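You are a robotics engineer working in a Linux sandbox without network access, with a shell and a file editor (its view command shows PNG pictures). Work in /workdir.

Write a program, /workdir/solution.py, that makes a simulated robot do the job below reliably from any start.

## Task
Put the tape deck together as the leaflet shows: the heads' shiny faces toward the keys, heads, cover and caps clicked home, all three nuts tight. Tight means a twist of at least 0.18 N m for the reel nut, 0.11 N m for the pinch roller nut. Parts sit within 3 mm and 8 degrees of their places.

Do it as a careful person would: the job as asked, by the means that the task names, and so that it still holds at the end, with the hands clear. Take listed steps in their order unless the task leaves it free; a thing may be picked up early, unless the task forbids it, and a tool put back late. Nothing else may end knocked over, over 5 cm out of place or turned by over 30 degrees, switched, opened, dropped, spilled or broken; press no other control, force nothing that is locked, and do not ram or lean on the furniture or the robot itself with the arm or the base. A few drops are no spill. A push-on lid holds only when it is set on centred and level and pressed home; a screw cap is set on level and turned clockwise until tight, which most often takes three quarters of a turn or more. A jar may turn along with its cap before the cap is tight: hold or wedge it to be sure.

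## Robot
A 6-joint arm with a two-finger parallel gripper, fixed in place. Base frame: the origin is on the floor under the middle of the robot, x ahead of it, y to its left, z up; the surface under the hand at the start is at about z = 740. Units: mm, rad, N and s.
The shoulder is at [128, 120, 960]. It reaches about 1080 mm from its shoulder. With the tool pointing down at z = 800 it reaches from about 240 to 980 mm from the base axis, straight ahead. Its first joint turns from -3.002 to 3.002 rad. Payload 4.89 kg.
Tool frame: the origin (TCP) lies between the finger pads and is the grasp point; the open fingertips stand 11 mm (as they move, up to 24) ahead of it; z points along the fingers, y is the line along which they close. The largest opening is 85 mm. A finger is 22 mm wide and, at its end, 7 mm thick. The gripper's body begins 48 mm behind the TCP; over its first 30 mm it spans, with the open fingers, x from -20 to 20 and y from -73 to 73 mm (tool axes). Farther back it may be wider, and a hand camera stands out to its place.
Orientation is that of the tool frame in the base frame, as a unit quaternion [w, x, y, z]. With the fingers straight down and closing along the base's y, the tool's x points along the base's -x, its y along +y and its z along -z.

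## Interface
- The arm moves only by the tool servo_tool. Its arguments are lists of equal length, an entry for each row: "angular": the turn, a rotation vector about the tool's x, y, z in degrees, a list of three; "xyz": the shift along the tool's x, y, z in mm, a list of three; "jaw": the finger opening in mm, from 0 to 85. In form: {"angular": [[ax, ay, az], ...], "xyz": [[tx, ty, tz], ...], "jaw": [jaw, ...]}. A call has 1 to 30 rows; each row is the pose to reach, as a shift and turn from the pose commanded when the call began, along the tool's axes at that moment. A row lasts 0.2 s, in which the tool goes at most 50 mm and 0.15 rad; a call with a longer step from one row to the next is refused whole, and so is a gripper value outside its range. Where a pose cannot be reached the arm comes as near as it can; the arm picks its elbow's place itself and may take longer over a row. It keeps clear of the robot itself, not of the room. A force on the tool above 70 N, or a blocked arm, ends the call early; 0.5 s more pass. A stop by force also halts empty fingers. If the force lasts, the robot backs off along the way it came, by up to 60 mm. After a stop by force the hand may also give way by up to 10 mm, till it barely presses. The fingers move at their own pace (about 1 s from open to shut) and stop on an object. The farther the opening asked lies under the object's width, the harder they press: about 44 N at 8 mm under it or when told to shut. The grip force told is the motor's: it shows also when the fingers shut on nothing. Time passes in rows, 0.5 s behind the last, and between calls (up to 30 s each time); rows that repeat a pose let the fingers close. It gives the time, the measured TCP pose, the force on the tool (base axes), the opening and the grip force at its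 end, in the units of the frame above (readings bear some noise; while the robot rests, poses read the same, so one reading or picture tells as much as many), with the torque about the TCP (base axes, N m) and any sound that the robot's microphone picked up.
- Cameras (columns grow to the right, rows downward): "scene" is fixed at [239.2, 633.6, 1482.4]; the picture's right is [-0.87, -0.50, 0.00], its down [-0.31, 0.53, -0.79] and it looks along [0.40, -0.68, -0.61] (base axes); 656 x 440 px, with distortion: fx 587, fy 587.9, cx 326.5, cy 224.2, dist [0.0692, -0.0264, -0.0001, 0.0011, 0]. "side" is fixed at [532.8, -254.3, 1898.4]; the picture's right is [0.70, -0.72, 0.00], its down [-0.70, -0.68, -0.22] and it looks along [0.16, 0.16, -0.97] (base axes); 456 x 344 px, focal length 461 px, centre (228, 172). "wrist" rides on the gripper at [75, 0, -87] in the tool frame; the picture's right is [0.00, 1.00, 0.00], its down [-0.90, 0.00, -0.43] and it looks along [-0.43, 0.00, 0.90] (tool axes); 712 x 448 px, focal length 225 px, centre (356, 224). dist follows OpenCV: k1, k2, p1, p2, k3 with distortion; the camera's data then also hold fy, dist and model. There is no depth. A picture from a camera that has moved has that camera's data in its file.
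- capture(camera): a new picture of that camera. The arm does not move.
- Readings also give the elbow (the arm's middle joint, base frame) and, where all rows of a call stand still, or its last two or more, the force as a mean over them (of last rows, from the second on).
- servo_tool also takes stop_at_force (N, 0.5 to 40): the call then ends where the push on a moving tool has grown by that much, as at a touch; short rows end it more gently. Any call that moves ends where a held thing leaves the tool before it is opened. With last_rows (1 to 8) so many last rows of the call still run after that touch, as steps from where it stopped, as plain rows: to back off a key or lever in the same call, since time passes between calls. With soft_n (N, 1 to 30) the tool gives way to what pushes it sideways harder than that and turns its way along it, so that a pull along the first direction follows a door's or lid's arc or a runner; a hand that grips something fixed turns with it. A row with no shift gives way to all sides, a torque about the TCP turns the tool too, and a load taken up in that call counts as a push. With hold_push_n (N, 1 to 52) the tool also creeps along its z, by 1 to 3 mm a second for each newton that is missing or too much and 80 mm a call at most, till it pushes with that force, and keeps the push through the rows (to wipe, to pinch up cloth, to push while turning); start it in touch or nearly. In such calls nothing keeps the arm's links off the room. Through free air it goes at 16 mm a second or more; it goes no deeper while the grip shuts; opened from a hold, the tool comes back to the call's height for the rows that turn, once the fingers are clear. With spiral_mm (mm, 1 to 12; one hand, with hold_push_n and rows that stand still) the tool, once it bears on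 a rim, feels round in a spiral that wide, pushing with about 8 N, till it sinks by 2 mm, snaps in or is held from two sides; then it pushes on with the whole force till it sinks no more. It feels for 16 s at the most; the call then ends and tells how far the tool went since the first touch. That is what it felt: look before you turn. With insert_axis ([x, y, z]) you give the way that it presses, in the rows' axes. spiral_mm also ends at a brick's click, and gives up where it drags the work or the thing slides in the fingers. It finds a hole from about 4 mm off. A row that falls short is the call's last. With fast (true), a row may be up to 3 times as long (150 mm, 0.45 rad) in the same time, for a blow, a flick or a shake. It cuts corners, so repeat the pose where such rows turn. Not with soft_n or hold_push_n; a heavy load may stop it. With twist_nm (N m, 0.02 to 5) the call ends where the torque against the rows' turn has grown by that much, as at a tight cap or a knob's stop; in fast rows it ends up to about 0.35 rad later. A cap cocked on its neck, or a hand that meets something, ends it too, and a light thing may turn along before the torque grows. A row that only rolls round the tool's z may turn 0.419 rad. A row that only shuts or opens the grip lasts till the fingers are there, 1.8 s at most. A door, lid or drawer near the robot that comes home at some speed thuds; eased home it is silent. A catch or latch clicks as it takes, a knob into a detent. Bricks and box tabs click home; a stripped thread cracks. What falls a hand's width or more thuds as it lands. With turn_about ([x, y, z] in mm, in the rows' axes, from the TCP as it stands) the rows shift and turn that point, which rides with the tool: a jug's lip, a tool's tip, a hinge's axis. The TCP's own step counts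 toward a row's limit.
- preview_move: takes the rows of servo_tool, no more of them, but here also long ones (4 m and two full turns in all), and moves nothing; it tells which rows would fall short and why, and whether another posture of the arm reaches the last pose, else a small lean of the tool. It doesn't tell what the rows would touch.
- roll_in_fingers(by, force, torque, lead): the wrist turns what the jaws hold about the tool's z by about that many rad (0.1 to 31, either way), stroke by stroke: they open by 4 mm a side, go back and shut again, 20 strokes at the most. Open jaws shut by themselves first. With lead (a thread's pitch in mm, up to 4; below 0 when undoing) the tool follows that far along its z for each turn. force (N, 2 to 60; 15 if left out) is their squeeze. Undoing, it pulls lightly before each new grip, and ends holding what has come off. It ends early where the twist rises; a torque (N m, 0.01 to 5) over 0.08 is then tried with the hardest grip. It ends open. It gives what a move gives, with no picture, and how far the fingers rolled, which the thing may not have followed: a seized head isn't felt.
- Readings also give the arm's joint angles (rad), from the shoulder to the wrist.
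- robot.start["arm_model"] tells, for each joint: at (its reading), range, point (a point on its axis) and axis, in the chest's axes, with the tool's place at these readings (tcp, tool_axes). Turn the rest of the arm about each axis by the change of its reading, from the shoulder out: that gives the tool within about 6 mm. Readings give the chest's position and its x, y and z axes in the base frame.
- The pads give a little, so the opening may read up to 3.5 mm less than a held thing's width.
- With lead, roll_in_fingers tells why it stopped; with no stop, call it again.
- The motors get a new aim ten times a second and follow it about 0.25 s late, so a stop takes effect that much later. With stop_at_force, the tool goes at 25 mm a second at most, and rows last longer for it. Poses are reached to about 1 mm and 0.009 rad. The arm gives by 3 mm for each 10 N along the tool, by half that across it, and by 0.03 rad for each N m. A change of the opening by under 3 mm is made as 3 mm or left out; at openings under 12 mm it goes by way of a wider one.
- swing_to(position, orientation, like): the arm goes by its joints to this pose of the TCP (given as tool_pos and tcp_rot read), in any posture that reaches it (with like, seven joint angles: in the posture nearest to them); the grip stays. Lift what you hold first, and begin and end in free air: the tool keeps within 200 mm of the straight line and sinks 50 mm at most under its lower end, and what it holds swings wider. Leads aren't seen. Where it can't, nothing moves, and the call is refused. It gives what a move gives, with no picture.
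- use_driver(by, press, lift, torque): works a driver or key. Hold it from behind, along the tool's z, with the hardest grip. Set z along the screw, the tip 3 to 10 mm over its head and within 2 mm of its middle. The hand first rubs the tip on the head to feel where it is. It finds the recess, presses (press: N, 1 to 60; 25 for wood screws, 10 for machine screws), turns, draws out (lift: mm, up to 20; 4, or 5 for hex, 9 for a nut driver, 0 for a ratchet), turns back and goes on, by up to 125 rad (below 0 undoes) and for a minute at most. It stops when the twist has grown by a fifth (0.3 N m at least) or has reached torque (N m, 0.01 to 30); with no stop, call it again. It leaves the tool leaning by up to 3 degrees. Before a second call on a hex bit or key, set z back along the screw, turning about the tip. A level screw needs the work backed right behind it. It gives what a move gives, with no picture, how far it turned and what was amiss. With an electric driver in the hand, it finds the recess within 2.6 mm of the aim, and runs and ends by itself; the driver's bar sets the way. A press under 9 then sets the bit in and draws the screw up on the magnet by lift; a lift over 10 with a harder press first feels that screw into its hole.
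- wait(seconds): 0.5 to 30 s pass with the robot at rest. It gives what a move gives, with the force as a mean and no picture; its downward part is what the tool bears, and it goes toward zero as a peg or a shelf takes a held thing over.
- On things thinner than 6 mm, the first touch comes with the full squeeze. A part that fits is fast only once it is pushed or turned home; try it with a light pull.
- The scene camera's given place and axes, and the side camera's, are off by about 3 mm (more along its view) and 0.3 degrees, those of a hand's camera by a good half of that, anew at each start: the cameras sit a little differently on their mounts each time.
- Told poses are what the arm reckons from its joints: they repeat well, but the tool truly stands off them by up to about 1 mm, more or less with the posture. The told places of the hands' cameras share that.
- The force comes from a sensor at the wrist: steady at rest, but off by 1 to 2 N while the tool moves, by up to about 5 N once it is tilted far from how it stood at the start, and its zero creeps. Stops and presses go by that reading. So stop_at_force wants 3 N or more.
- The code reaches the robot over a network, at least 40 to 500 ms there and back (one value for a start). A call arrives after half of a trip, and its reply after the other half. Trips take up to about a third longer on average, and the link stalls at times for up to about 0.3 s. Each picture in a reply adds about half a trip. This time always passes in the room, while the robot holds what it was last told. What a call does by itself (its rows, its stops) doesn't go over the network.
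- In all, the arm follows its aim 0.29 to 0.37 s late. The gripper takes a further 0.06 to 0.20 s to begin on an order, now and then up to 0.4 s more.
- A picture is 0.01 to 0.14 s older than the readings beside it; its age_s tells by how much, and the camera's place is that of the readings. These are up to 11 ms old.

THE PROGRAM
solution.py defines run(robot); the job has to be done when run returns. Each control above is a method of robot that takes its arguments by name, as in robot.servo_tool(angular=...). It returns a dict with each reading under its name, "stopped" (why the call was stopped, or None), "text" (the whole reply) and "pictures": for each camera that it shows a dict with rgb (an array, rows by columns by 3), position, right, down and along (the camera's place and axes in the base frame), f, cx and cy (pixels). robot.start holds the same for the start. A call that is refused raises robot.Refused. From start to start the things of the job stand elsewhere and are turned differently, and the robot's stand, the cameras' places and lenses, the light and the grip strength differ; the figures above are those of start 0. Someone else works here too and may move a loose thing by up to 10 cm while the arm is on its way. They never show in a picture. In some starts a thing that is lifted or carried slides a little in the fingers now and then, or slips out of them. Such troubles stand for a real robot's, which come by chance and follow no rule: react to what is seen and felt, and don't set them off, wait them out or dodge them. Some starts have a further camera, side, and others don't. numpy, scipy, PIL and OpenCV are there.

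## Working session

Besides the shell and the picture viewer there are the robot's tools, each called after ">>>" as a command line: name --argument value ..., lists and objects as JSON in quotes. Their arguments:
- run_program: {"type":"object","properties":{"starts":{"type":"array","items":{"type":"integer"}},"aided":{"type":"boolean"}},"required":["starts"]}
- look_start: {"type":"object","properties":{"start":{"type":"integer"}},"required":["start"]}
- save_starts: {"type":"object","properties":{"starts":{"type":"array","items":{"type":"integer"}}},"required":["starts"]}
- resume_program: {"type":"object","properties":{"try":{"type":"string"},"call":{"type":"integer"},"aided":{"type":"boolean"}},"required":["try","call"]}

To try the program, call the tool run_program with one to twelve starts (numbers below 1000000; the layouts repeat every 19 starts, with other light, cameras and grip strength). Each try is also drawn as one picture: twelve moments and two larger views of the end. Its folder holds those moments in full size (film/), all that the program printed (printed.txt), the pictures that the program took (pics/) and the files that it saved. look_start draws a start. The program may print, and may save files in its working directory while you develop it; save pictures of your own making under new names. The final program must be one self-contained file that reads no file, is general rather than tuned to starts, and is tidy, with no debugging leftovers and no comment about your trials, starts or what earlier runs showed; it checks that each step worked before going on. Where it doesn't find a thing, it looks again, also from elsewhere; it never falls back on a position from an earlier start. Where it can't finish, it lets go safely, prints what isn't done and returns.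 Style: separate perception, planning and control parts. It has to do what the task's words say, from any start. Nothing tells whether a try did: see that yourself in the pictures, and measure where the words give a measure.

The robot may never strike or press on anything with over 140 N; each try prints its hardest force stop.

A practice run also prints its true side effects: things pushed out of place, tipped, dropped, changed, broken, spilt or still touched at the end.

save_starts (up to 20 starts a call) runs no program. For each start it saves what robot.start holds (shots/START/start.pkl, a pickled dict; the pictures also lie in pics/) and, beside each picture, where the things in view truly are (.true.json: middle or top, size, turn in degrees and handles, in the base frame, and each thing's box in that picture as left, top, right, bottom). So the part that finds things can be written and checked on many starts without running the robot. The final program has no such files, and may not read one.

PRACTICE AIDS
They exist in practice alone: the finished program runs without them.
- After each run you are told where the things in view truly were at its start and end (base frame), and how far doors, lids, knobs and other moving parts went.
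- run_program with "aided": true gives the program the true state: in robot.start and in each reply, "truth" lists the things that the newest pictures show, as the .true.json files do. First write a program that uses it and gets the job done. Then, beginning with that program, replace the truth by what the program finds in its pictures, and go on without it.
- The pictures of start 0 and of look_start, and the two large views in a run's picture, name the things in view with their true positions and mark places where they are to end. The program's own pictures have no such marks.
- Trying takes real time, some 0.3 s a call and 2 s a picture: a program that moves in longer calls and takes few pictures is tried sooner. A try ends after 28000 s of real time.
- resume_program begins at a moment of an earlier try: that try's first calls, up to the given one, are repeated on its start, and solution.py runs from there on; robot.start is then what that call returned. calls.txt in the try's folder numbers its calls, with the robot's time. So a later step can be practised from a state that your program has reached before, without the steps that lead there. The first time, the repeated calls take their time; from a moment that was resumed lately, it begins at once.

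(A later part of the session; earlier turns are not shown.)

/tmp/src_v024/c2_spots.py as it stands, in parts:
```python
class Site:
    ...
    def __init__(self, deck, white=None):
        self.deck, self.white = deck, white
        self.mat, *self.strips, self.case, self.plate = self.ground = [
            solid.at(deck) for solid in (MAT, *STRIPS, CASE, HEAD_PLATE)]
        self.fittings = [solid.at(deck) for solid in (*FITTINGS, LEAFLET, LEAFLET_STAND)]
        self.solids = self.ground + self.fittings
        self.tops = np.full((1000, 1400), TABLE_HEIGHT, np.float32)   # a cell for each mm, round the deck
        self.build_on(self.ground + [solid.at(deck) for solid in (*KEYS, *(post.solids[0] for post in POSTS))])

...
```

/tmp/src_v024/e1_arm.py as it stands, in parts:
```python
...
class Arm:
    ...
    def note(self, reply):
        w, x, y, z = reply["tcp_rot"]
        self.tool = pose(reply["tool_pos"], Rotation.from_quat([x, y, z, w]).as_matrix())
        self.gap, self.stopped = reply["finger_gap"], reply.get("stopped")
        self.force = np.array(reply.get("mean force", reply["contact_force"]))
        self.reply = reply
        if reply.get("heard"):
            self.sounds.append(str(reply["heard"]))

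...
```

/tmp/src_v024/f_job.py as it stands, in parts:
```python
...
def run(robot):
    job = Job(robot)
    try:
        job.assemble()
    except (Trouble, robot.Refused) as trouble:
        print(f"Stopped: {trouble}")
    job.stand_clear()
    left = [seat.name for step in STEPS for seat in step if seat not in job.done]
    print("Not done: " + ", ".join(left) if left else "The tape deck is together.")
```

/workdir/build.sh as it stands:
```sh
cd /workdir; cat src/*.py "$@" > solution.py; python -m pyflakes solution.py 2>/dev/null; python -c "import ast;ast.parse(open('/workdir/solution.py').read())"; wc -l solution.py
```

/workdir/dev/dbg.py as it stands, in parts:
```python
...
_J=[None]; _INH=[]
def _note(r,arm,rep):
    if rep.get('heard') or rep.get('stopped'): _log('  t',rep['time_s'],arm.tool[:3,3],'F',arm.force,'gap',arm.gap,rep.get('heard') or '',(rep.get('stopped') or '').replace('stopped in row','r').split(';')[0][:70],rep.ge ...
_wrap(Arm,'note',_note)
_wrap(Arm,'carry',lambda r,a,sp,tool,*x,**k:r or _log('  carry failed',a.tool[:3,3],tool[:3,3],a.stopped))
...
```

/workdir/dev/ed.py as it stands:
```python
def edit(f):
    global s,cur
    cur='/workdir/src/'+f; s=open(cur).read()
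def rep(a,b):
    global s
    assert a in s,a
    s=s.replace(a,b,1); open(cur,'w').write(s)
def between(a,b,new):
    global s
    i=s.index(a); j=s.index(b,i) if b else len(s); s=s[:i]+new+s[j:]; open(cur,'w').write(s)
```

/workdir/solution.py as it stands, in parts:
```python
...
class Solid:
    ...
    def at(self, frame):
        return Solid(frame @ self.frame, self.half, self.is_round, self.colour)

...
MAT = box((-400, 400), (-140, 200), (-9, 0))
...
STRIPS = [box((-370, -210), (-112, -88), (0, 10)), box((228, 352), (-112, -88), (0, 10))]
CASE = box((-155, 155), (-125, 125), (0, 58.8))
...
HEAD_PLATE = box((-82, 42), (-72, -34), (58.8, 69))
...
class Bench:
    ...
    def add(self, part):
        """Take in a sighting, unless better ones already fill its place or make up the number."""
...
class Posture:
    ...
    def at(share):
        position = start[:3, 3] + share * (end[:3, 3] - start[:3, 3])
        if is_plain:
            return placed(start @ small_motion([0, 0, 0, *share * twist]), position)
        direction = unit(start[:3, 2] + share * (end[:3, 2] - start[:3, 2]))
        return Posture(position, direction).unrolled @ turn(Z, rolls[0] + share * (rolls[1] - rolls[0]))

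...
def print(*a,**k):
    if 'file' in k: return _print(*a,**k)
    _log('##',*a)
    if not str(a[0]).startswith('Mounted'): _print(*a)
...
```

```bash
cd /workdir; grep -h -A1 "push [0-9]" runs/024_*/log.txt | grep -o "push [0-9.]* {[^}]*}" | sort | uniq -c; echo; grep -h "snap" runs/024_*/log.txt | grep " t " | sed 's/  */ /g' | awk '{print}' | cut -c1-110 | head -40; echo; grep -h "roll True\|torque asked" runs/024_start158/log.txt | sed 's/  */ /g' | cut -c1-200
```

```text
     35 push 15.0 {}
      8 push 26.0 {}
      5 push 36.0 {}
      1 push 4 {}
     52 push 9 {'spiral_mm': 2.5}

187 t 343.9 [633.6 77. 859. ] F [-2.3 -0.7 11. ] gap 0.0 snap 
204 t 391.7 [633. 38.9 844.7] F [-8. -2.8 11.7] gap 18.1 snap 
254 t 488.9 [633.2 51.5 860.1] F [-2.9 3. 11. ] gap 0.0 snap 
272 t 522.9 [633.1 47.7 853.8] F [-6.1 0.8 24.4] gap 31.9 snap 
469 t 1083.2 [635.8 155.9 850.8] F [-3.5 1.2 4.4] gap 18.1 snap r 8: it sank and bears again, or is held from 
483 t 1108.2 [635.3 -97.4 852.1] F [-3.9 -0.9 12.8] gap 17.6 snap 
176 t 323.2 [732.5 9.1 843.8] F [ 0.5 -0.3 10.3] gap 18.0 snap 
208 t 396.9 [731.7 3.7 858.9] F [-8.2 5.8 22.5] gap 0.0 snap 
224 t 437.3 [732.3 -45.3 844.3] F [-0.1 -0.9 10.5] gap 18.0 snap 
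270 t 525.1 [731.7 1.3 866. ] F [-6.3 0.8 23.9] gap 0.0 snap 
424 t 1034.4 [735.1 105.7 851.2] F [-7.2 0. 12.7] gap 18.0 snap 
439 t 1061.6 [ 734.4 -145.8 851.6] F [-1.3 -2.2 4.5] gap 18.0 snap r 8: it sank and bears again, or is held fr
174 t 339.6 [510.3 453.8 842.9] F [2.4 0.5 7.8] gap 18.1 snap r 8: it sank and bears again, or is held from tw
221 t 437.1 [531.4 434.3 842.7] F [-0.1 -1.7 11.5] gap 18.1 snap 
257 t 518.3 [550.2 413.7 842.8] F [ 1. -0.7 11.1] gap 18.1 snap 
274 t 551.7 [518.3 446.6 854.2] F [-5. -3. 23.9] gap 32.1 snap 
460 t 1116.2 [445. 524.4 851.6] F [-1.8 -2.3 13.7] gap 18.1 snap 
475 t 1145.3 [623.6 345.7 851.8] F [-1.2 -0.5 13. ] gap 18.1 snap 
157 t 304.2 [734.3 7.9 843.8] F [-4.3 0.7 12.1] gap 17.8 snap 
193 t 375.6 [733.2 -18.6 843. ] F [-4.4 -0.2 11.7] gap 17.8 snap 
231 t 474.1 [733.4 -45.3 843. ] F [-3.1 -0.1 11.6] gap 17.8 snap 
276 t 576.9 [733.2 -0.8 865.9] F [-4.7 0.7 24. ] gap 0.0 snap 
501 t 1180.1 [734.9 105.5 852. ] F [-0.2 2.3 6.1] gap 17.8 snap r 8: it sank and bears again, or is held from 
515 t 1209.1 [ 735.2 -145.5 851.5] F [-1.8 2.1 6.8] gap 17.8 snap r 8: it sank and bears again, or is held fro
185 t 359.7 [733.2 58.7 842.9] F [-1.5 2.5 11.6] gap 18.0 snap 
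201 t 397.5 [732.9 30.7 844.6] F [-1.5 2.3 11.4] gap 18.0 snap 
237 t 473.8 [732.3 3. 842.6] F [-1.2 1.7 10.7] gap 18.0 snap 
256 t 515.7 [731.9 48.6 853.7] F [-1.6 1.3 24.4] gap 32.0 snap 
482 t 1112.8 [735.7 156.4 852.3] F [-1.1 0.8 8.4] gap 17.7 snap r 8: it sank and bears again, or is held from 
576 t 1286.5 [734.6 -95.9 851.6] F [ 2.7 2.8 13. ] gap 17.7 snap 
173 t 363.8 [632.9 60.4 844.1] F [-2.1 1.3 9.9] gap 17.9 snap 
208 t 443.2 [632.1 31.7 842.9] F [-1.7 2.3 11.1] gap 17.9 snap 
245 t 536.4 [633.3 4.9 844.9] F [-3.9 0.9 12.1] gap 17.9 snap 
281 t 616.2 [632.2 61.6 848.2] F [-0.5 -2.6 12.1] gap 31.9 snap 
426 t 1136.4 [635.4 156. 851.6] F [-3.4 -1. 13.1] gap 17.9 snap 
460 t 1198.0 [635.7 -95.9 852.6] F [-4.3 -0.6 13.3] gap 17.9 snap 

355 t 891.3 [713.8 -44.1 853.4] F [0.8 0.1 0.5] gap 31.6 the twist at the wrist rose to the torque asked for 0.332
355 roll True [713.8 -44.1 853.4] 0.332 2 891.3
725 t 1705.2 [837.6 101.6 864.7] F [1.5 1. 1.6] gap 41.5 the twist at the wrist rose to the torque asked for 1.466
725 roll True [837.6 101.6 864.7] 1.466 3 1705.2
771 t 1936.5 [837.1 -42.1 867. ] F [1.4 1.6 0.6] gap 41.1 the twist at the wrist rose to the torque asked for 1.466
771 roll True [837.1 -42.1 867. ] 1.466 3 1936.5
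```

```bash
cd /workdir; cat > /tmp/e.py <<'EOF'
exec(open('/workdir/dev/ed.py').read())
edit('f_job.py')
rep('''    except (Trouble, robot.Refused) as trouble:
''','''    except Exception as trouble:   # whatever it is, the hand has to let go and stand clear
''')
EOF
python /tmp/e.py; sh build.sh; python - <<'EOF'
import ast,re,collections
s=open('/workdir/solution.py').read(); t=ast.parse(s)
names=set()
for n in ast.walk(t):
    if isinstance(n,(ast.FunctionDef,ast.ClassDef)): names.add(n.name)
    if isinstance(n,ast.Attribute) and isinstance(n.ctx,ast.Store): names.add(n.attr)
for n in t.body:
    if isinstance(n,ast.Assign):
        for x in ast.walk(n):
            if isinstance(x,ast.Name) and isinstance(x.ctx,ast.Store): names.add(x.id)
words=collections.Counter(re.findall(r'\w+',s))
print('used once:',sorted(n for n in names if words[n]<2))
loads={n.attr for n in ast.walk(t) if isinstance(n,ast.Attribute) and isinstance(n.ctx,ast.Load)}
print('attrs never read:',sorted({n.attr for n in ast.walk(t) if isinstance(n,ast.Attribute) and isinstance(n.ctx,ast.Store)}-loads))
print('long:',[i+1 for i,l in enumerate(s.split('\n')) if len(l)>120])
EOF
grep -n -i "truth\|pickle\|open(\|start [0-9]\|trial\b\|debug\|dev\b\|earlier\|TODO" solution.py; grep -n "#" solution.py | grep -v "=====" | cut -c1-150
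```

```text
2395 solution.py
used once: ['plate', 'run']
attrs never read: ['force', 'plate', 'reply']
long: []
791:    support = np.array([edge_support(pictures, ROUGH_DECK, trial, offsets) for trial in trials])
792:    trial, offset = np.unravel_index(support.argmax(), support.shape)
793:    deck, mount = pose(offsets[offset]) @ trials[trial], np.zeros(6)
17:# Geometry
285:# Models of the things
290:# The deck's frame lies on the mat under the deck's middle: x to the right as seen from the
291:# keys, y away from the keys.
387:    draw: object        # makes its Shape for a given spacing of the samples
389:    rests: list         # the directions that can point up when it lies on level ground
390:    stands: list        # those of them in which it can be set down safely
391:    period: float = 0   # the turn about its z after which it looks the same; 0 if it is round
393:    twins: tuple = ()   # turns that leave it looking much the same
394:    telltale: Shape = None      # the small feature that tells those apart
395:    holder: np.ndarray = None   # where it may be kept on the mat, in the deck's frame
525:    travel: float        # how far it slides on its post or into its holes
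527:    twist: float = 0.0   # N m, for a nut
541:# The leaflet's steps. The nuts get a good deal more than the least twist asked for.
557:# Perception
560:FAINT_EDGE = 0.035   # relative contrast per pixel that counts as half an edge
677:    pulls: np.ndarray       # pixels across the edge for each mm that the point moves
678:    offsets: np.ndarray     # pixels
679:    lengths: np.ndarray     # pixels
680:    strengths: np.ndarray   # 0 to 1
820:        self.tops = np.full((1000, 1400), TABLE_HEIGHT, np.float32)   # a cell for each mm, round the deck
978:    areas[np.isin(faces[:, 7], (SHINY, BRASS)) & (normals[:, 2] < 0.7)] *= 0.1   # metal mirrors the ground
1038:    score: float = 0.0    # for weighing sightings against each other
1039:    edges: float = 0.0    # the share of its edges that were found
1040:    colour: float = 0.0   # from -1 to 1
1041:    leans: bool = False   # on a step or on another thing
1042:    clarity: float = 0.0  # the score for its size; about 1 for a part in plain view
1174:                trials.append(locate(pictures, site, kind, spot.middle))   # large things fool the ground's colour
1250:        self.loose = []     # parts that are still to be mounted
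1251:        self.mounted = {}   # for each seat, the part on it
1252:        self.clutter = []   # spots that hold something else, or have not been looked at closely
1253:        self.failed_grips = []   # tool poses at which taking a part went wrong
1254:        self.empty_places = []   # where the fingers shut on nothing
1288:# Planning
1291:SHOULDER = np.array([60.0, 0, 960])   # where the arm's first two axes cross
1295:STEEPEST = 60.0                       # the tool's largest lean
1514:APPROACH = 32.0           # the straight way along the fingers, to a part and away from it
1515:SNUG, ROOMY = 6.0, 13.0   # how much wider than a part the fingers open
1517:LEEWAY = 3.5              # how far above the ground a part may be let go
1518:HOVER = 22.0              # the height from which a part is lowered onto the ground
1520:REGRIP_COST = 3.0         # on the scale on which a plain, roomy grip costs about 2
1619:            tool = raised(tool, 2 - self.drops[index])   # the last bit can be pressed from above
1637:    hold: np.ndarray   # the tool's pose in the part's frame
1829:            return -200   # it lies on the deck, in the way of the others
1839:# Control
1934:LARGEST_SPOT = 110.0   # the radius from which a spot is something other than parts
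2100:CLICK_FORCES = (15.0, 26.0, 36.0)   # by steps, so that the push does not overshoot
2109:        self.part = None   # the part in the fingers
2273:# The job
2276:MOST_MOVES = 14   # for one part, regrips and fresh attempts included
2391:    except Exception as trouble:   # whatever it is, the hand has to let go and stand clear
```

```bash
cd /workdir; cat > /tmp/e.py <<'EOF'
exec(open('/workdir/dev/ed.py').read())
edit('e1_arm.py')
rep('''        self.force = np.array(reply.get("mean force", reply["contact_force"]))
        self.reply = reply
''','')
edit('c2_spots.py')
rep('''        self.mat, *self.strips, self.case, self.plate = self.ground = [
            solid.at(deck) for solid in (MAT, *STRIPS, CASE, HEAD_PLATE)]
''','''        self.ground = [solid.at(deck) for solid in (MAT, *STRIPS, CASE, HEAD_PLATE)]
        self.mat, *self.strips, self.case, _ = self.ground
''')
EOF
python /tmp/e.py; python - <<'EOF'
p='/workdir/dev/dbg.py'; s=open(p).read()
s=s.replace("def _note(r,arm,rep):\n","def _note(r,arm,rep):\n    arm.reply=rep; arm.force=np.array(rep.get('mean force',rep['contact_force']))\n"); open(p,'w').write(s)
EOF
sh build.sh; grep -c "\.plate\b\|\.reply\b\|\.force\b" solution.py; cp solution.py /tmp/final_v1.py; rm -rf /tmp/src_f1; cp -r src /tmp/src_f1; md5sum solution.py
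```

```text
2393 solution.py
0
6171582b1b92df6bfa7d842ed0a514e4  solution.py
```

>>> run_program --starts '[1000,1001,1002,1003,1004,1005]'

```text
start 1000: the program ran to its end; ended at 1895 s after 672 calls; force stops 0; side effects: none; picture: runs/025_start1000/film.png
truly, at the start (base frame, mm): reel platter middle [717.0, 202.0, 754.0], turned -90.0 degrees; supply reel middle [813.0, 302.0, 755.0], turned -90.0 degrees; guide roller middle [639.0, 439.0, 747.0], turned -39.0 degrees; reel platter middle [717.0, -242.0, 754.0], turned -90.0 degrees; take-up reel middle [892.0, -334.0, 754.0], turned 91.0 degrees; guide roller middle [536.0, -309.0, 752.0], turned 165.0 degrees; capstan sleeve middle [550.0, 325.0, 759.0], turned 101.0 degrees; pinch roller middle [505.0, -63.0, 746.0], turned -67.0 degrees; reel nut middle [703.0, 325.0, 757.0], turned -90.0 degrees; roller cap middle [457.0, 136.0, 746.0], turned -168.0 degrees; reel nut middle [443.0, -369.0, 748.0], turned -160.0 degrees; roller cap middle [597.0, -210.0, 755.0], turned 84.0 degrees; erase head middle [529.0, 295.0, 748.0], turned -169.0 degrees; record head middle [621.0, 299.0, 757.0], turned -91.0 degrees; playback head middle [589.0, 163.0, 757.0], turned 26.0 degrees; head cover middle [585.0, -310.0, 767.0], turned -90.0 degrees
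truly, at the end (base frame, mm): reel platter middle [737.0, 53.0, 815.0], turned 113.0 degrees; supply reel middle [737.0, 52.0, 826.0], turned -90.0 degrees; guide roller middle [635.0, 107.0, 817.0], turned -130.0 degrees; reel platter middle [737.0, -91.0, 815.0], turned 60.0 degrees; take-up reel middle [736.0, -91.0, 826.0], turned 90.0 degrees; guide roller middle [635.0, -145.0, 817.0], turned 28.0 degrees; capstan sleeve middle [639.0, -85.0, 820.0], turned -85.0 degrees; pinch roller middle [612.0, -94.0, 816.0], turned 159.0 degrees; reel nut middle [737.0, 52.0, 840.0], turned 161.0 degrees; roller cap middle [635.0, 107.0, 831.0], turned 87.0 degrees; reel nut middle [737.0, -92.0, 840.0], turned 84.0 degrees; roller cap middle [635.0, -145.0, 831.0], turned -97.0 degrees; erase head middle [632.0, 29.0, 822.0], turned -90.0 degrees; record head middle [632.0, 0.0, 822.0], turned -90.0 degrees; playback head middle [632.0, -28.0, 822.0], turned -90.0 degrees; head cover middle [632.0, 1.0, 826.0], turned -90.0 degrees
Mounted: erase head
Mounted: record head
Mounted: playback head
Mounted: head cover
Mounted: capstan sleeve
Mounted: pinch roller
Mounted: pinch roller nut
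Mounted: left guide roller
Mounted: right guide roller
Mounted: left roller cap
Mounted: right roller cap
Mounted: left reel platter
Mounted: right reel platter
Mounted: supply reel
Mounted: take-up reel
Mounted: left reel nut
Mounted: right reel nut
The tape deck is together.

start 1001: the program ran to its end; ended at 2894 s after 871 calls; force stops 0; side effects: none; picture: runs/025_start1001/film.png
truly, at the start (base frame, mm): reel platter middle [767.0, 252.0, 754.0], turned -90.0 degrees; supply reel middle [863.0, 352.0, 755.0], turned -90.0 degrees; guide roller middle [604.0, 388.0, 756.0], turned 100.0 degrees; reel platter middle [767.0, -192.0, 754.0], turned -90.0 degrees; take-up reel middle [863.0, -292.0, 755.0], turned -90.0 degrees; guide roller middle [571.0, -71.0, 747.0], turned 139.0 degrees; capstan sleeve middle [496.0, 310.0, 750.0], turned 88.0 degrees; pinch roller middle [586.0, -352.0, 751.0], turned 122.0 degrees; reel nut middle [753.0, 375.0, 757.0], turned -90.0 degrees; roller cap middle [655.0, 208.0, 755.0], turned -148.0 degrees; reel nut middle [518.0, -148.0, 748.0], turned 94.0 degrees; roller cap middle [674.0, -397.0, 746.0], turned -175.0 degrees; erase head middle [543.0, 361.0, 748.0], turned -46.0 degrees; record head middle [554.0, 161.0, 748.0], turned -135.0 degrees; playback head middle [594.0, 216.0, 757.0], turned 168.0 degrees; head cover middle [581.0, -252.0, 756.0], turned 94.0 degrees
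truly, at the end (base frame, mm): reel platter middle [787.0, 101.0, 815.0], turned 120.0 degrees; supply reel middle [787.0, 101.0, 826.0], turned 90.0 degrees; guide roller middle [686.0, -96.0, 817.0], turned -63.0 degrees; reel platter middle [788.0, -43.0, 815.0], turned 66.0 degrees; take-up reel middle [788.0, -43.0, 826.0], turned -113.0 degrees; guide roller middle [686.0, 155.0, 817.0], turned 53.0 degrees; capstan sleeve middle [690.0, -36.0, 820.0], turned 147.0 degrees; pinch roller middle [664.0, -45.0, 816.0], turned -68.0 degrees; reel nut middle [787.0, 101.0, 840.0], turned 164.0 degrees; roller cap middle [685.0, 155.0, 831.0], turned 32.0 degrees; reel nut middle [788.0, -43.0, 840.0], turned -5.0 degrees; roller cap middle [685.0, -97.0, 831.0], turned -12.0 degrees; erase head middle [682.0, 77.0, 822.0], turned -90.0 degrees; record head middle [682.0, 49.0, 823.0], turned -90.0 degrees; playback head middle [682.0, 21.0, 823.0], turned -90.0 degrees; head cover middle [682.0, 49.0, 826.0], turned 90.0 degrees
Mounted: erase head
Mounted: record head
Mounted: playback head
Mounted: head cover
Mounted: capstan sleeve
Again: the pinch roller left the fingers
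Mounted: pinch roller
Mounted: pinch roller nut
Mounted: left guide roller
Mounted: right guide roller
Mounted: left roller cap
Mounted: right roller cap
Mounted: left reel platter
Mounted: right reel platter
Mounted: supply reel
Mounted: take-up reel
Mounted: left reel nut
Again: the reel nut left the fingers
Stopped: the right reel nut does not come tight
Not done: right reel nut

start 1002: the program ran to its end; ended at 1724 s after 646 calls; force stops 0; side effects: none; picture: runs/025_start1002/film.png
truly, at the start (base frame, mm): reel platter middle [767.0, 152.0, 754.0], turned -90.0 degrees; supply reel middle [863.0, 252.0, 755.0], turned -90.0 degrees; guide roller middle [495.0, 305.0, 747.0], turned 72.0 degrees; reel platter middle [767.0, -292.0, 754.0], turned -90.0 degrees; take-up reel middle [863.0, -392.0, 755.0], turned -90.0 degrees; guide roller middle [657.0, -337.0, 756.0], turned -53.0 degrees; capstan sleeve middle [587.0, 190.0, 750.0], turned 61.0 degrees; pinch roller middle [628.0, -276.0, 755.0], turned -65.0 degrees; reel nut middle [753.0, 275.0, 757.0], turned -90.0 degrees; roller cap middle [511.0, 113.0, 746.0], turned -162.0 degrees; reel nut middle [649.0, -458.0, 757.0], turned 156.0 degrees; roller cap middle [588.0, -386.0, 750.0], turned 7.0 degrees; erase head middle [556.0, 169.0, 748.0], turned -154.0 degrees; record head middle [550.0, 205.0, 748.0], turned 180.0 degrees; playback head middle [537.0, 239.0, 748.0], turned -156.0 degrees; head cover middle [557.0, -199.0, 755.0], turned -107.0 degrees
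truly, at the end (base frame, mm): reel platter middle [788.0, 1.0, 815.0], turned 118.0 degrees; supply reel middle [787.0, 1.0, 826.0], turned 90.0 degrees; guide roller middle [685.0, 56.0, 817.0], turned -61.0 degrees; reel platter middle [787.0, -143.0, 815.0], turned 132.0 degrees; take-up reel middle [788.0, -143.0, 826.0], turned 90.0 degrees; guide roller middle [686.0, -196.0, 817.0], turned 44.0 degrees; capstan sleeve middle [690.0, -136.0, 820.0], turned 139.0 degrees; pinch roller middle [664.0, -144.0, 816.0], turned -158.0 degrees; reel nut middle [788.0, 1.0, 840.0], turned 132.0 degrees; roller cap middle [686.0, 55.0, 831.0], turned -24.0 degrees; reel nut middle [788.0, -143.0, 840.0], turned -21.0 degrees; roller cap middle [686.0, -197.0, 831.0], turned 99.0 degrees; erase head middle [683.0, -23.0, 823.0], turned -90.0 degrees; record head middle [683.0, -51.0, 822.0], turned -90.0 degrees; playback head middle [683.0, -79.0, 822.0], turned -90.0 degrees; head cover middle [683.0, -51.0, 826.0], turned -90.0 degrees
Mounted: erase head
Mounted: record head
Mounted: playback head
Mounted: head cover
Mounted: capstan sleeve
Mounted: pinch roller
Mounted: pinch roller nut
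Mounted: left guide roller
Mounted: right guide roller
Mounted: left roller cap
Mounted: right roller cap
Mounted: left reel platter
Mounted: right reel platter
Mounted: supply reel
Mounted: take-up reel
Mounted: left reel nut
Mounted: right reel nut
The tape deck is together.

start 1003: the program ran to its end; ended at 1790 s after 643 calls; force stops 0; side effects: none; picture: runs/025_start1003/film.png
truly, at the start (base frame, mm): reel platter middle [767.0, 202.0, 754.0], turned -90.0 degrees; supply reel middle [863.0, 302.0, 755.0], turned -90.0 degrees; guide roller middle [508.0, -22.0, 747.0], turned -73.0 degrees; reel platter middle [767.0, -242.0, 754.0], turned -90.0 degrees; take-up reel middle [863.0, -342.0, 755.0], turned -90.0 degrees; guide roller middle [658.0, -255.0, 756.0], turned 102.0 degrees; capstan sleeve middle [633.0, 176.0, 759.0], turned -157.0 degrees; pinch roller middle [629.0, -444.0, 746.0], turned -14.0 degrees; reel nut middle [753.0, 325.0, 757.0], turned -90.0 degrees; roller cap middle [611.0, 247.0, 755.0], turned 20.0 degrees; reel nut middle [753.0, -365.0, 757.0], turned -90.0 degrees; roller cap middle [532.0, -162.0, 746.0], turned 147.0 degrees; erase head middle [568.0, 227.0, 748.0], turned 109.0 degrees; record head middle [543.0, 286.0, 748.0], turned -166.0 degrees; playback head middle [586.0, 130.0, 752.0], turned 173.0 degrees; head cover middle [557.0, -307.0, 756.0], turned -109.0 degrees
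truly, at the end (base frame, mm): reel platter middle [787.0, 51.0, 815.0], turned 135.0 degrees; supply reel middle [788.0, 52.0, 826.0], turned -90.0 degrees; guide roller middle [685.0, 105.0, 817.0], turned -149.0 degrees; reel platter middle [787.0, -92.0, 815.0], turned 57.0 degrees; take-up reel middle [787.0, -92.0, 826.0], turned 89.0 degrees; guide roller middle [685.0, -146.0, 817.0], turned -170.0 degrees; capstan sleeve middle [689.0, -86.0, 820.0], turned 179.0 degrees; pinch roller middle [663.0, -94.0, 816.0], turned -90.0 degrees; reel nut middle [787.0, 52.0, 840.0], turned 134.0 degrees; roller cap middle [685.0, 106.0, 831.0], turned -76.0 degrees; reel nut middle [787.0, -92.0, 840.0], turned 168.0 degrees; roller cap middle [685.0, -146.0, 831.0], turned 57.0 degrees; erase head middle [682.0, 27.0, 822.0], turned -90.0 degrees; record head middle [682.0, -1.0, 823.0], turned -90.0 degrees; playback head middle [682.0, -29.0, 822.0], turned -90.0 degrees; head cover middle [682.0, 0.0, 826.0], turned -90.0 degrees
Mounted: erase head
Mounted: record head
Mounted: playback head
Mounted: head cover
Mounted: capstan sleeve
Mounted: pinch roller
Mounted: pinch roller nut
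Mounted: left guide roller
Mounted: right guide roller
Mounted: left roller cap
Mounted: right roller cap
Mounted: left reel platter
Mounted: right reel platter
Again: the supply reel has moved
Mounted: supply reel
Mounted: take-up reel
Mounted: left reel nut
Mounted: right reel nut
The tape deck is together.

start 1004: the program ran to its end; ended at 1964 s after 649 calls; force stops 0; side effects: none; picture: runs/025_start1004/film.png
truly, at the start (base frame, mm): reel platter middle [717.0, 202.0, 754.0], turned -90.0 degrees; supply reel middle [894.0, 302.0, 754.0], turned -7.0 degrees; guide roller middle [539.0, 431.0, 747.0], turned -112.0 degrees; reel platter middle [492.0, -45.0, 745.0], turned -162.0 degrees; take-up reel middle [813.0, -342.0, 755.0], turned -90.0 degrees; guide roller middle [592.0, -213.0, 756.0], turned -162.0 degrees; capstan sleeve middle [596.0, 166.0, 759.0], turned 5.0 degrees; pinch roller middle [539.0, -413.0, 753.0], turned 38.0 degrees; reel nut middle [703.0, 325.0, 757.0], turned -90.0 degrees; roller cap middle [432.0, 123.0, 746.0], turned 119.0 degrees; reel nut middle [403.0, -252.0, 748.0], turned 6.0 degrees; roller cap middle [645.0, -330.0, 755.0], turned -90.0 degrees; erase head middle [511.0, 118.0, 748.0], turned -95.0 degrees; record head middle [521.0, 293.0, 748.0], turned -61.0 degrees; playback head middle [618.0, 309.0, 757.0], turned 169.0 degrees; head cover middle [518.0, -349.0, 762.0], turned 177.0 degrees
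truly, at the end (base frame, mm): reel platter middle [737.0, 52.0, 815.0], turned 134.0 degrees; supply reel middle [737.0, 52.0, 826.0], turned -90.0 degrees; guide roller middle [635.0, -146.0, 817.0], turned 142.0 degrees; reel platter middle [737.0, -92.0, 815.0], turned 91.0 degrees; take-up reel middle [736.0, -92.0, 826.0], turned 90.0 degrees; guide roller middle [635.0, 106.0, 817.0], turned 6.0 degrees; capstan sleeve middle [639.0, -86.0, 820.0], turned 161.0 degrees; pinch roller middle [613.0, -94.0, 816.0], turned 18.0 degrees; reel nut middle [737.0, 52.0, 840.0], turned 164.0 degrees; roller cap middle [635.0, 106.0, 831.0], turned -2.0 degrees; reel nut middle [737.0, -92.0, 840.0], turned -103.0 degrees; roller cap middle [635.0, -146.0, 831.0], turned 166.0 degrees; erase head middle [632.0, 28.0, 822.0], turned -90.0 degrees; record head middle [632.0, 0.0, 822.0], turned -90.0 degrees; playback head middle [632.0, -28.0, 823.0], turned -90.0 degrees; head cover middle [632.0, 0.0, 826.0], turned -90.0 degrees
Again: the erase head has moved
Mounted: erase head
Mounted: record head
Mounted: playback head
Mounted: head cover
Mounted: capstan sleeve
Mounted: pinch roller
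Mounted: pinch roller nut
Mounted: left guide roller
Mounted: right guide roller
Mounted: left roller cap
Mounted: right roller cap
Mounted: left reel platter
Mounted: right reel platter
Mounted: supply reel
Mounted: take-up reel
Mounted: left reel nut
Mounted: right reel nut
The tape deck is together.

start 1005: the program ran to its end; ended at 1755 s after 636 calls; force stops 0; side effects: none; picture: runs/025_start1005/film.png
truly, at the start (base frame, mm): reel platter middle [717.0, 202.0, 754.0], turned -90.0 degrees; supply reel middle [813.0, 302.0, 755.0], turned -90.0 degrees; guide roller middle [607.0, 438.0, 747.0], turned -47.0 degrees; reel platter middle [717.0, -242.0, 754.0], turned -90.0 degrees; take-up reel middle [813.0, -342.0, 755.0], turned -90.0 degrees; guide roller middle [444.0, -140.0, 747.0], turned -107.0 degrees; capstan sleeve middle [547.0, 223.0, 759.0], turned 134.0 degrees; pinch roller middle [487.0, -84.0, 746.0], turned -174.0 degrees; reel nut middle [703.0, 325.0, 757.0], turned -90.0 degrees; roller cap middle [426.0, 148.0, 746.0], turned -50.0 degrees; reel nut middle [512.0, -246.0, 748.0], turned 3.0 degrees; roller cap middle [513.0, -343.0, 746.0], turned -130.0 degrees; erase head middle [511.0, 307.0, 748.0], turned -99.0 degrees; record head middle [525.0, 258.0, 748.0], turned -155.0 degrees; playback head middle [615.0, 240.0, 757.0], turned -151.0 degrees; head cover middle [585.0, -310.0, 767.0], turned -90.0 degrees
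truly, at the end (base frame, mm): reel platter middle [737.0, 52.0, 815.0], turned 104.0 degrees; supply reel middle [737.0, 52.0, 826.0], turned -90.0 degrees; guide roller middle [634.0, -146.0, 817.0], turned 74.0 degrees; reel platter middle [737.0, -92.0, 815.0], turned 90.0 degrees; take-up reel middle [736.0, -92.0, 826.0], turned 90.0 degrees; guide roller middle [635.0, 106.0, 817.0], turned 89.0 degrees; capstan sleeve middle [638.0, -86.0, 820.0], turned -14.0 degrees; pinch roller middle [613.0, -94.0, 816.0], turned -176.0 degrees; reel nut middle [737.0, 52.0, 840.0], turned 160.0 degrees; roller cap middle [635.0, 106.0, 831.0], turned 128.0 degrees; reel nut middle [737.0, -92.0, 840.0], turned -103.0 degrees; roller cap middle [635.0, -146.0, 831.0], turned 142.0 degrees; erase head middle [632.0, 28.0, 822.0], turned -90.0 degrees; record head middle [632.0, 0.0, 822.0], turned -90.0 degrees; playback head middle [632.0, -28.0, 822.0], turned -90.0 degrees; head cover middle [632.0, 0.0, 826.0], turned -90.0 degrees
Mounted: erase head
Mounted: record head
Mounted: playback head
Mounted: head cover
Mounted: capstan sleeve
Mounted: pinch roller
Mounted: pinch roller nut
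Mounted: left guide roller
Mounted: right guide roller
Mounted: left roller cap
Mounted: right roller cap
Mounted: left reel platter
Mounted: right reel platter
Mounted: supply reel
Mounted: take-up reel
Mounted: left reel nut
Mounted: right reel nut
The tape deck is together.
```

```bash
cd /workdir; ls runs/025_start1001 | head -30; ls runs/025_start1001/pics | wc -l; cat runs/025_start1001/printed.txt | tail -30; wc -l runs/025_start1001/calls.txt
```

```text
calls.txt
film
film.png
pics
printed.txt
solution.py
400
Mounted: erase head
Mounted: record head
Mounted: playback head
Mounted: head cover
Mounted: capstan sleeve
Again: the pinch roller left the fingers
Mounted: pinch roller
Mounted: pinch roller nut
Mounted: left guide roller
Mounted: right guide roller
Mounted: left roller cap
Mounted: right roller cap
Mounted: left reel platter
Mounted: right reel platter
Mounted: supply reel
Mounted: take-up reel
Mounted: left reel nut
Again: the reel nut left the fingers
Stopped: the right reel nut does not come tight
Not done: right reel nut
871 runs/025_start1001/calls.txt
```

```bash
cd /workdir; wc -l src/*; cat src/e3_fitter.py
```

```text
   281 src/a_geometry.py
    87 src/b1_models.py
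   185 src/b2_parts.py
   255 src/c1_picture.py
   124 src/c2_spots.py
   310 src/c3_parts.py
    42 src/c4_bench.py
   227 src/d1_space.py
   324 src/d2_moves.py
    93 src/e1_arm.py
   159 src/e2_scout.py
   180 src/e3_fitter.py
   126 src/f_job.py
  2393 total


class Mishap(Exception):
    """The part is not where it was meant to be; `near` is where to look for it."""

    def __init__(self, what, near=None):
        super().__init__(what)
        self.near = near


CLICK_FORCES = (15.0, 26.0, 36.0)   # by steps, so that the push does not overshoot
THREAD_PITCH, MOST_TURNS = 1.0, 9


class Fitter:
    """Takes parts, sets them down and makes them fast."""

    def __init__(self, arm, scout):
        self.arm, self.scout, self.bench = arm, scout, scout.bench
        self.part = None   # the part in the fingers
        self.hold, self.width = None, 0.0

    def check_grip(self):
        if not self.width - 4 < self.arm.gap < self.width + 2.5:
            kind, near = self.part.kind, moved(self.arm.tool, inverse(self.hold)[:3, 3])
            self.part = None
            raise Mishap(f"the {kind.name} left the fingers", near)

    def take(self, part, move):
        arm, tool = self.arm, move.start.frame @ move.hold
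        ready = tool @ shift(z=-APPROACH)
        if not arm.travel(self.bench.space(), ready, widest_opening(move.start.space, tool, move.width)):
            self.bench.failed_grips.append(tool)
            raise Mishap(f"the way to the {part.kind.name} was blocked")
        if not self.scout.is_still_there(part):
            raise Mishap(f"the {part.kind.name} has moved")
        arm.follow([tool], step=5, stop_at_force=8)
        if arm.distance_to(tool) < 2.5:
            opening = arm.opening
            arm.set_fingers(0)
            if move.width - 4 < arm.gap < move.width + 2.5:
                slide = (inverse(tool) @ arm.tool)[:3, 3] * [1, 0, 1]
                self.part, self.hold, self.width = part, move.hold @ pose(slide), move.width
                self.bench.forget(part)
                arm.follow([raised(arm.tool, 25)], step=12)
                self.check_grip()
                return
            if arm.gap < 4:
                self.bench.empty_places.append(part.position)
            arm.set_fingers(max(opening, arm.gap + SNUG))
        arm.follow([ready], step=12)
        self.bench.failed_grips.append(tool)
        raise Mishap(f"the fingers did not get hold of the {part.kind.name}")

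    def drag(self, part, plan):
        """Draw a part along the ground with a light push on its top, and see where it has come to lie."""
        arm = self.arm
        if not arm.travel(self.bench.space(), raised(plan.tool, 15), 0):
            raise Mishap(f"the way to the {part.kind.name} was blocked")
        arm.follow([raised(plan.tool, -6)], step=1.8, stop_at_force=3)
        arm.push(4, stretch(arm.tool, pose(plan.way) @ arm.tool, 1.5))
        arm.follow([raised(arm.tool, 40)], step=8)
        part.frame = pose(plan.way) @ part.frame
        self.scout.look_again(part)

    def carry(self, frame):
        """Bring the held part to a pose."""
        load = moved(inverse(self.hold), self.part.kind.points)
        arrived = self.arm.carry(self.bench.space(), frame @ self.hold, load)
        self.check_grip()
        if not arrived:
            raise Mishap(f"the {self.part.kind.name} could not be carried there")

    def hover(self, frame, height):
        """Stop above a pose, and make up for any slide of the part in the fingers."""
        self.carry(raised(frame, height))
        before, self.hold = self.hold, self.scout.held(self.part, self.hold)
        if self.hold is not before:
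            if working_gap(self.bench.space(), raised(frame @ self.hold, 2), self.width) < -2:
                raise Mishap(f"the {self.part.kind.name} slid too far in the fingers")
            self.arm.follow([raised(frame @ self.hold, height)], step=10)
            self.check_grip()

    def height_over(self, frame):
        return (self.arm.tool @ inverse(self.hold))[2, 3] - frame[2, 3]

    def lower(self, frame, force=4):
        """Go down till the part touches or is a little below the pose; tells how far above it is left."""
        self.arm.follow([raised(frame @ self.hold, -1.5)], step=1.8, stop_at_force=force)
        self.check_grip()
        return self.height_over(frame)

    def let_go(self):
        self.arm.set_fingers(self.width + SNUG)
        self.part = None
        self.arm.follow([self.arm.tool @ shift(z=-APPROACH)], step=12)

    def set_down(self, frame, slack=9.0):
        """Lay the held part on free ground, which it may meet up to `slack` early, and see how it has come to lie."""
        part = Part(self.part.kind, frame)
        self.hover(frame, HOVER)
        if self.lower(frame) > slack:
            self.arm.follow([raised(self.arm.tool, 25)], step=12)
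            self.bench.clutter.append(Spot(frame[:3, 3] + offsets_around(part.kind.radius + 15, 4)))
            raise Mishap(f"something lies where the {part.kind.name} was to be set down")
        self.let_go()
        self.bench.loose.append(part)
        self.scout.look_again(part)

    def put_aside(self):
        """Get rid of the held part at any free place."""
        frame = plan_resting(self.bench, self.part, self.hold, self.width, self.arm.tool)
        if frame is None:
            raise Mishap(f"there is no free place for the {self.part.kind.name}")
        self.set_down(frame, HOVER)

    def lay_down(self):
        """Lower the held part onto whatever is under it and let go; tells where that was."""
        self.arm.follow([raised(self.arm.tool, TABLE_HEIGHT - self.arm.tool[2, 3])], step=4, stop_at_force=4)
        place = (self.arm.tool @ inverse(self.hold))[:3, 3]
        self.let_go()
        return place

    def insert(self, seat, frame):
        """Bring the held part onto its post or into its holes, feeling for them if it meets their rim."""
        for spiral in (2.5, 4):
            self.hover(frame, seat.travel + 9)
            height = self.lower(frame)
            if height > (seat.travel - 2.5 if seat.twist else 2.5 if seat.clicks else 1):
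                self.arm.push(9, spiral_mm=spiral)
                self.check_grip()
                height = self.height_over(frame)
            if height < seat.travel - 2.5:
                return
            self.arm.follow([raised(self.arm.tool, 12)], step=6)
        raise Mishap(f"the {seat.name} would not go on")

    def fit(self, seat, frame):
        """Put the held part on its seat and make it fast; tells whether it clicked or came tight."""
        self.arm.sounds.clear()
        self.insert(seat, frame)
        self.bench.mounted[seat], rise = Part(seat.kind, frame), self.height_over(frame)
        for force in CLICK_FORCES if lean_of(self.arm.tool) < 25 else CLICK_FORCES[:1]:
            if seat.clicks and not self.heard_click():
                self.arm.push(force)
        self.let_go()
        return self.tighten(seat, rise) if seat.twist else not seat.clicks or self.heard_click()

    def heard_click(self):
        return any(word in sound for sound in self.arm.sounds for word in ("snap", "click"))

    def press(self, seat):
        """Press a part home from above with shut fingers; tells whether it has clicked."""
        arm, space = self.arm, self.bench.space()
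        top = moved(self.bench.site.deck @ seat.frame, [0, 0, seat.kind.rough.corners[:, 2].max() + finger_length(0)])
        tools = [placed(tool_down(heading(self.bench.site.deck[:3, 0]) + yaw), top) for yaw in (90, -90, 0, 180)]
        tool = min(filter(reachable, tools), key=lambda tool: abs(roll_of(tool)) // 150)
        if arm.travel(space, raised(tool, seat.travel + 10), 0):
            arm.follow([raised(tool, -2)], step=1.8, stop_at_force=5)
            for force in CLICK_FORCES:
                arm.push(force)
            arm.follow([raised(arm.tool, 30)], step=12)
            arm.set_fingers(50)
        return self.heard_click()

    def tighten(self, seat, rise):
        """Run down a nut that stands `rise` above its seat; tells whether the twist rose to what is wanted."""
        arm, space = self.arm, self.bench.space(self.bench.mounted[seat])
        start, stroke = plan_strokes(space, seat.kind, self.bench.site.deck @ seat.frame)
        opening, is_tight = seat.kind.pinches[0].width + 10, False
        if not arm.travel(self.bench.space(), raised(start, rise + 25), opening):
            return False
        if arm.follow([raised(start, rise)], step=5, stop_at_force=8):
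            for turned in np.arange(0, MOST_TURNS, stroke / 360):
                arm.follow([raised(start, max(0, rise - turned * THREAD_PITCH))])
                is_tight = arm.roll(stroke, seat.twist, THREAD_PITCH)
                if arm.stopped:
                    break
        arm.follow([raised(arm.tool, APPROACH)], step=12)
        return is_tight
```

```bash
cd /workdir; cat src/f_job.py
```

```text
# =====================================================================================
# The job
# =====================================================================================

MOST_MOVES = 14   # for one part, regrips and fresh attempts included


class Job:
    def __init__(self, robot):
        self.arm = Arm(robot)
        self.scout = Scout(self.arm)
        self.bench = self.scout.bench
        self.fitter = Fitter(self.arm, self.scout)
        self.done = []

    def assemble(self):
        self.scout.set_up()
        for step in STEPS:
            moves = dict.fromkeys(step, 0)
            while seats := [seat for seat in step if seat not in self.done]:
                seat = most_urgent(self.bench, seats)
                moves[seat] += 1
                if moves[seat] > MOST_MOVES:
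                    raise Trouble(f"the {seat.name} could not be mounted")
                self.advance(seat)

    def advance(self, seat):
        """Make one move toward filling a seat."""
        part, move = self.next_move(seat)
        try:
            if isinstance(move, Drag):
                return self.fitter.drag(part, move)
            self.fitter.take(part, move)
            if move.end.seat is None:
                self.fitter.set_down(move.end.frame)
            elif self.is_home(seat, self.mount(seat, move.end.frame)):
                self.done.append(seat)
                self.bench.site.build_on(self.bench.mounted[seat].solids)
                print(f"Mounted: {seat.name}")
        except Mishap as mishap:
            self.recover(part, mishap)

    def mount(self, seat, frame):
        """Fit the held part; tells whether it is fast. One that slips out over its seat may have landed on it."""
        try:
            return self.fitter.fit(seat, frame)
        except Mishap as mishap:
            if mishap.near is None or np.linalg.norm((mishap.near - frame[:3, 3])[:2]) > 20:
                raise
            seen = self.scout.seated(seat, is_doubtful=True)
            if seen is None or seen.edges < 0.42:
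                raise
        self.bench.mounted[seat] = Part(seat.kind, frame)
        return not (seat.clicks or seat.twist)

    def next_move(self, seat):
        """A part for the seat and its next move; if none can be taken, a move that makes room."""
        bench, target = self.bench, moved(self.bench.site.deck, seat.frame[:3, 3])
        if not bench.of_kind(seat.kind):
            self.scout.search(seat.kind)
        parts = sorted(bench.of_kind(seat.kind), key=lambda part: np.linalg.norm(part.position - target))
        for part in parts:
            if move := plan_move(bench, part, seat):
                return part, move
        for part in parts:
            if clearing := plan_clearing(bench, part):
                return clearing
            if drag := plan_drag(bench, part):
                return part, drag
        raise Trouble(f"the {seat.kind.name} cannot be taken where it lies")

    def is_home(self, seat, is_fast):
        """Check a part that was just fitted, and press or turn it again while it is not fast or not down."""
        frame = self.bench.site.deck @ seat.frame
        for attempt in range(3):
            seen = self.scout.seated(seat, is_doubtful=attempt > 0 and not is_fast)
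            if seen is None:
                break
            rise, tilt = seen.position[2] - frame[2, 3], angle_between(seen.frame[:3, 2], Z)
            if rise < 2 and tilt < 6 and (is_fast or (seat.clicks and attempt == 2 and rise < 1.3)):
                return True
            if attempt == 2 or tilt > 30 or not (seat.clicks or seat.twist):
                break
            is_fast = self.fitter.press(seat) if seat.clicks else self.fitter.tighten(seat, max(rise, 0))
        if seat.twist and seen is not None and rise < seat.travel - 2.5:
            raise Trouble(f"the {seat.name} does not come tight")
        del self.bench.mounted[seat]
        if seen is None:
            raise Mishap(f"the {seat.name} is not on its seat", frame[:3, 3])
        print(f"The {seat.name} is not home yet")
        self.bench.loose.append(seen)
        return False

    def recover(self, part, mishap):
        """Empty the hand and find out where the part is now."""
        print(f"Again: {mishap}")
        near = mishap.near
        if self.fitter.part is not None:
            try:
                return self.fitter.put_aside()
            except Mishap as next_mishap:
                print(f"Again: {next_mishap}")
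                near = next_mishap.near if self.fitter.part is None else self.fitter.lay_down()
        if near is None:
            self.scout.look_again(part)
        else:
            self.scout.search(part.kind, near)

    def stand_clear(self):
        """Lay down whatever is still held, and lift the hand away."""
        if self.fitter.part is not None:
            self.fitter.lay_down()
        self.arm.follow([raised(self.arm.tool, max(0, TABLE_HEIGHT + 260 - self.arm.tool[2, 3]))])


def run(robot):
    job = Job(robot)
    try:
        job.assemble()
    except Exception as trouble:   # whatever it is, the hand has to let go and stand clear
        print(f"Stopped: {trouble}")
    job.stand_clear()
    left = [seat.name for step in STEPS for seat in step if seat not in job.done]
    print("Not done: " + ", ".join(left) if left else "The tape deck is together.")
```

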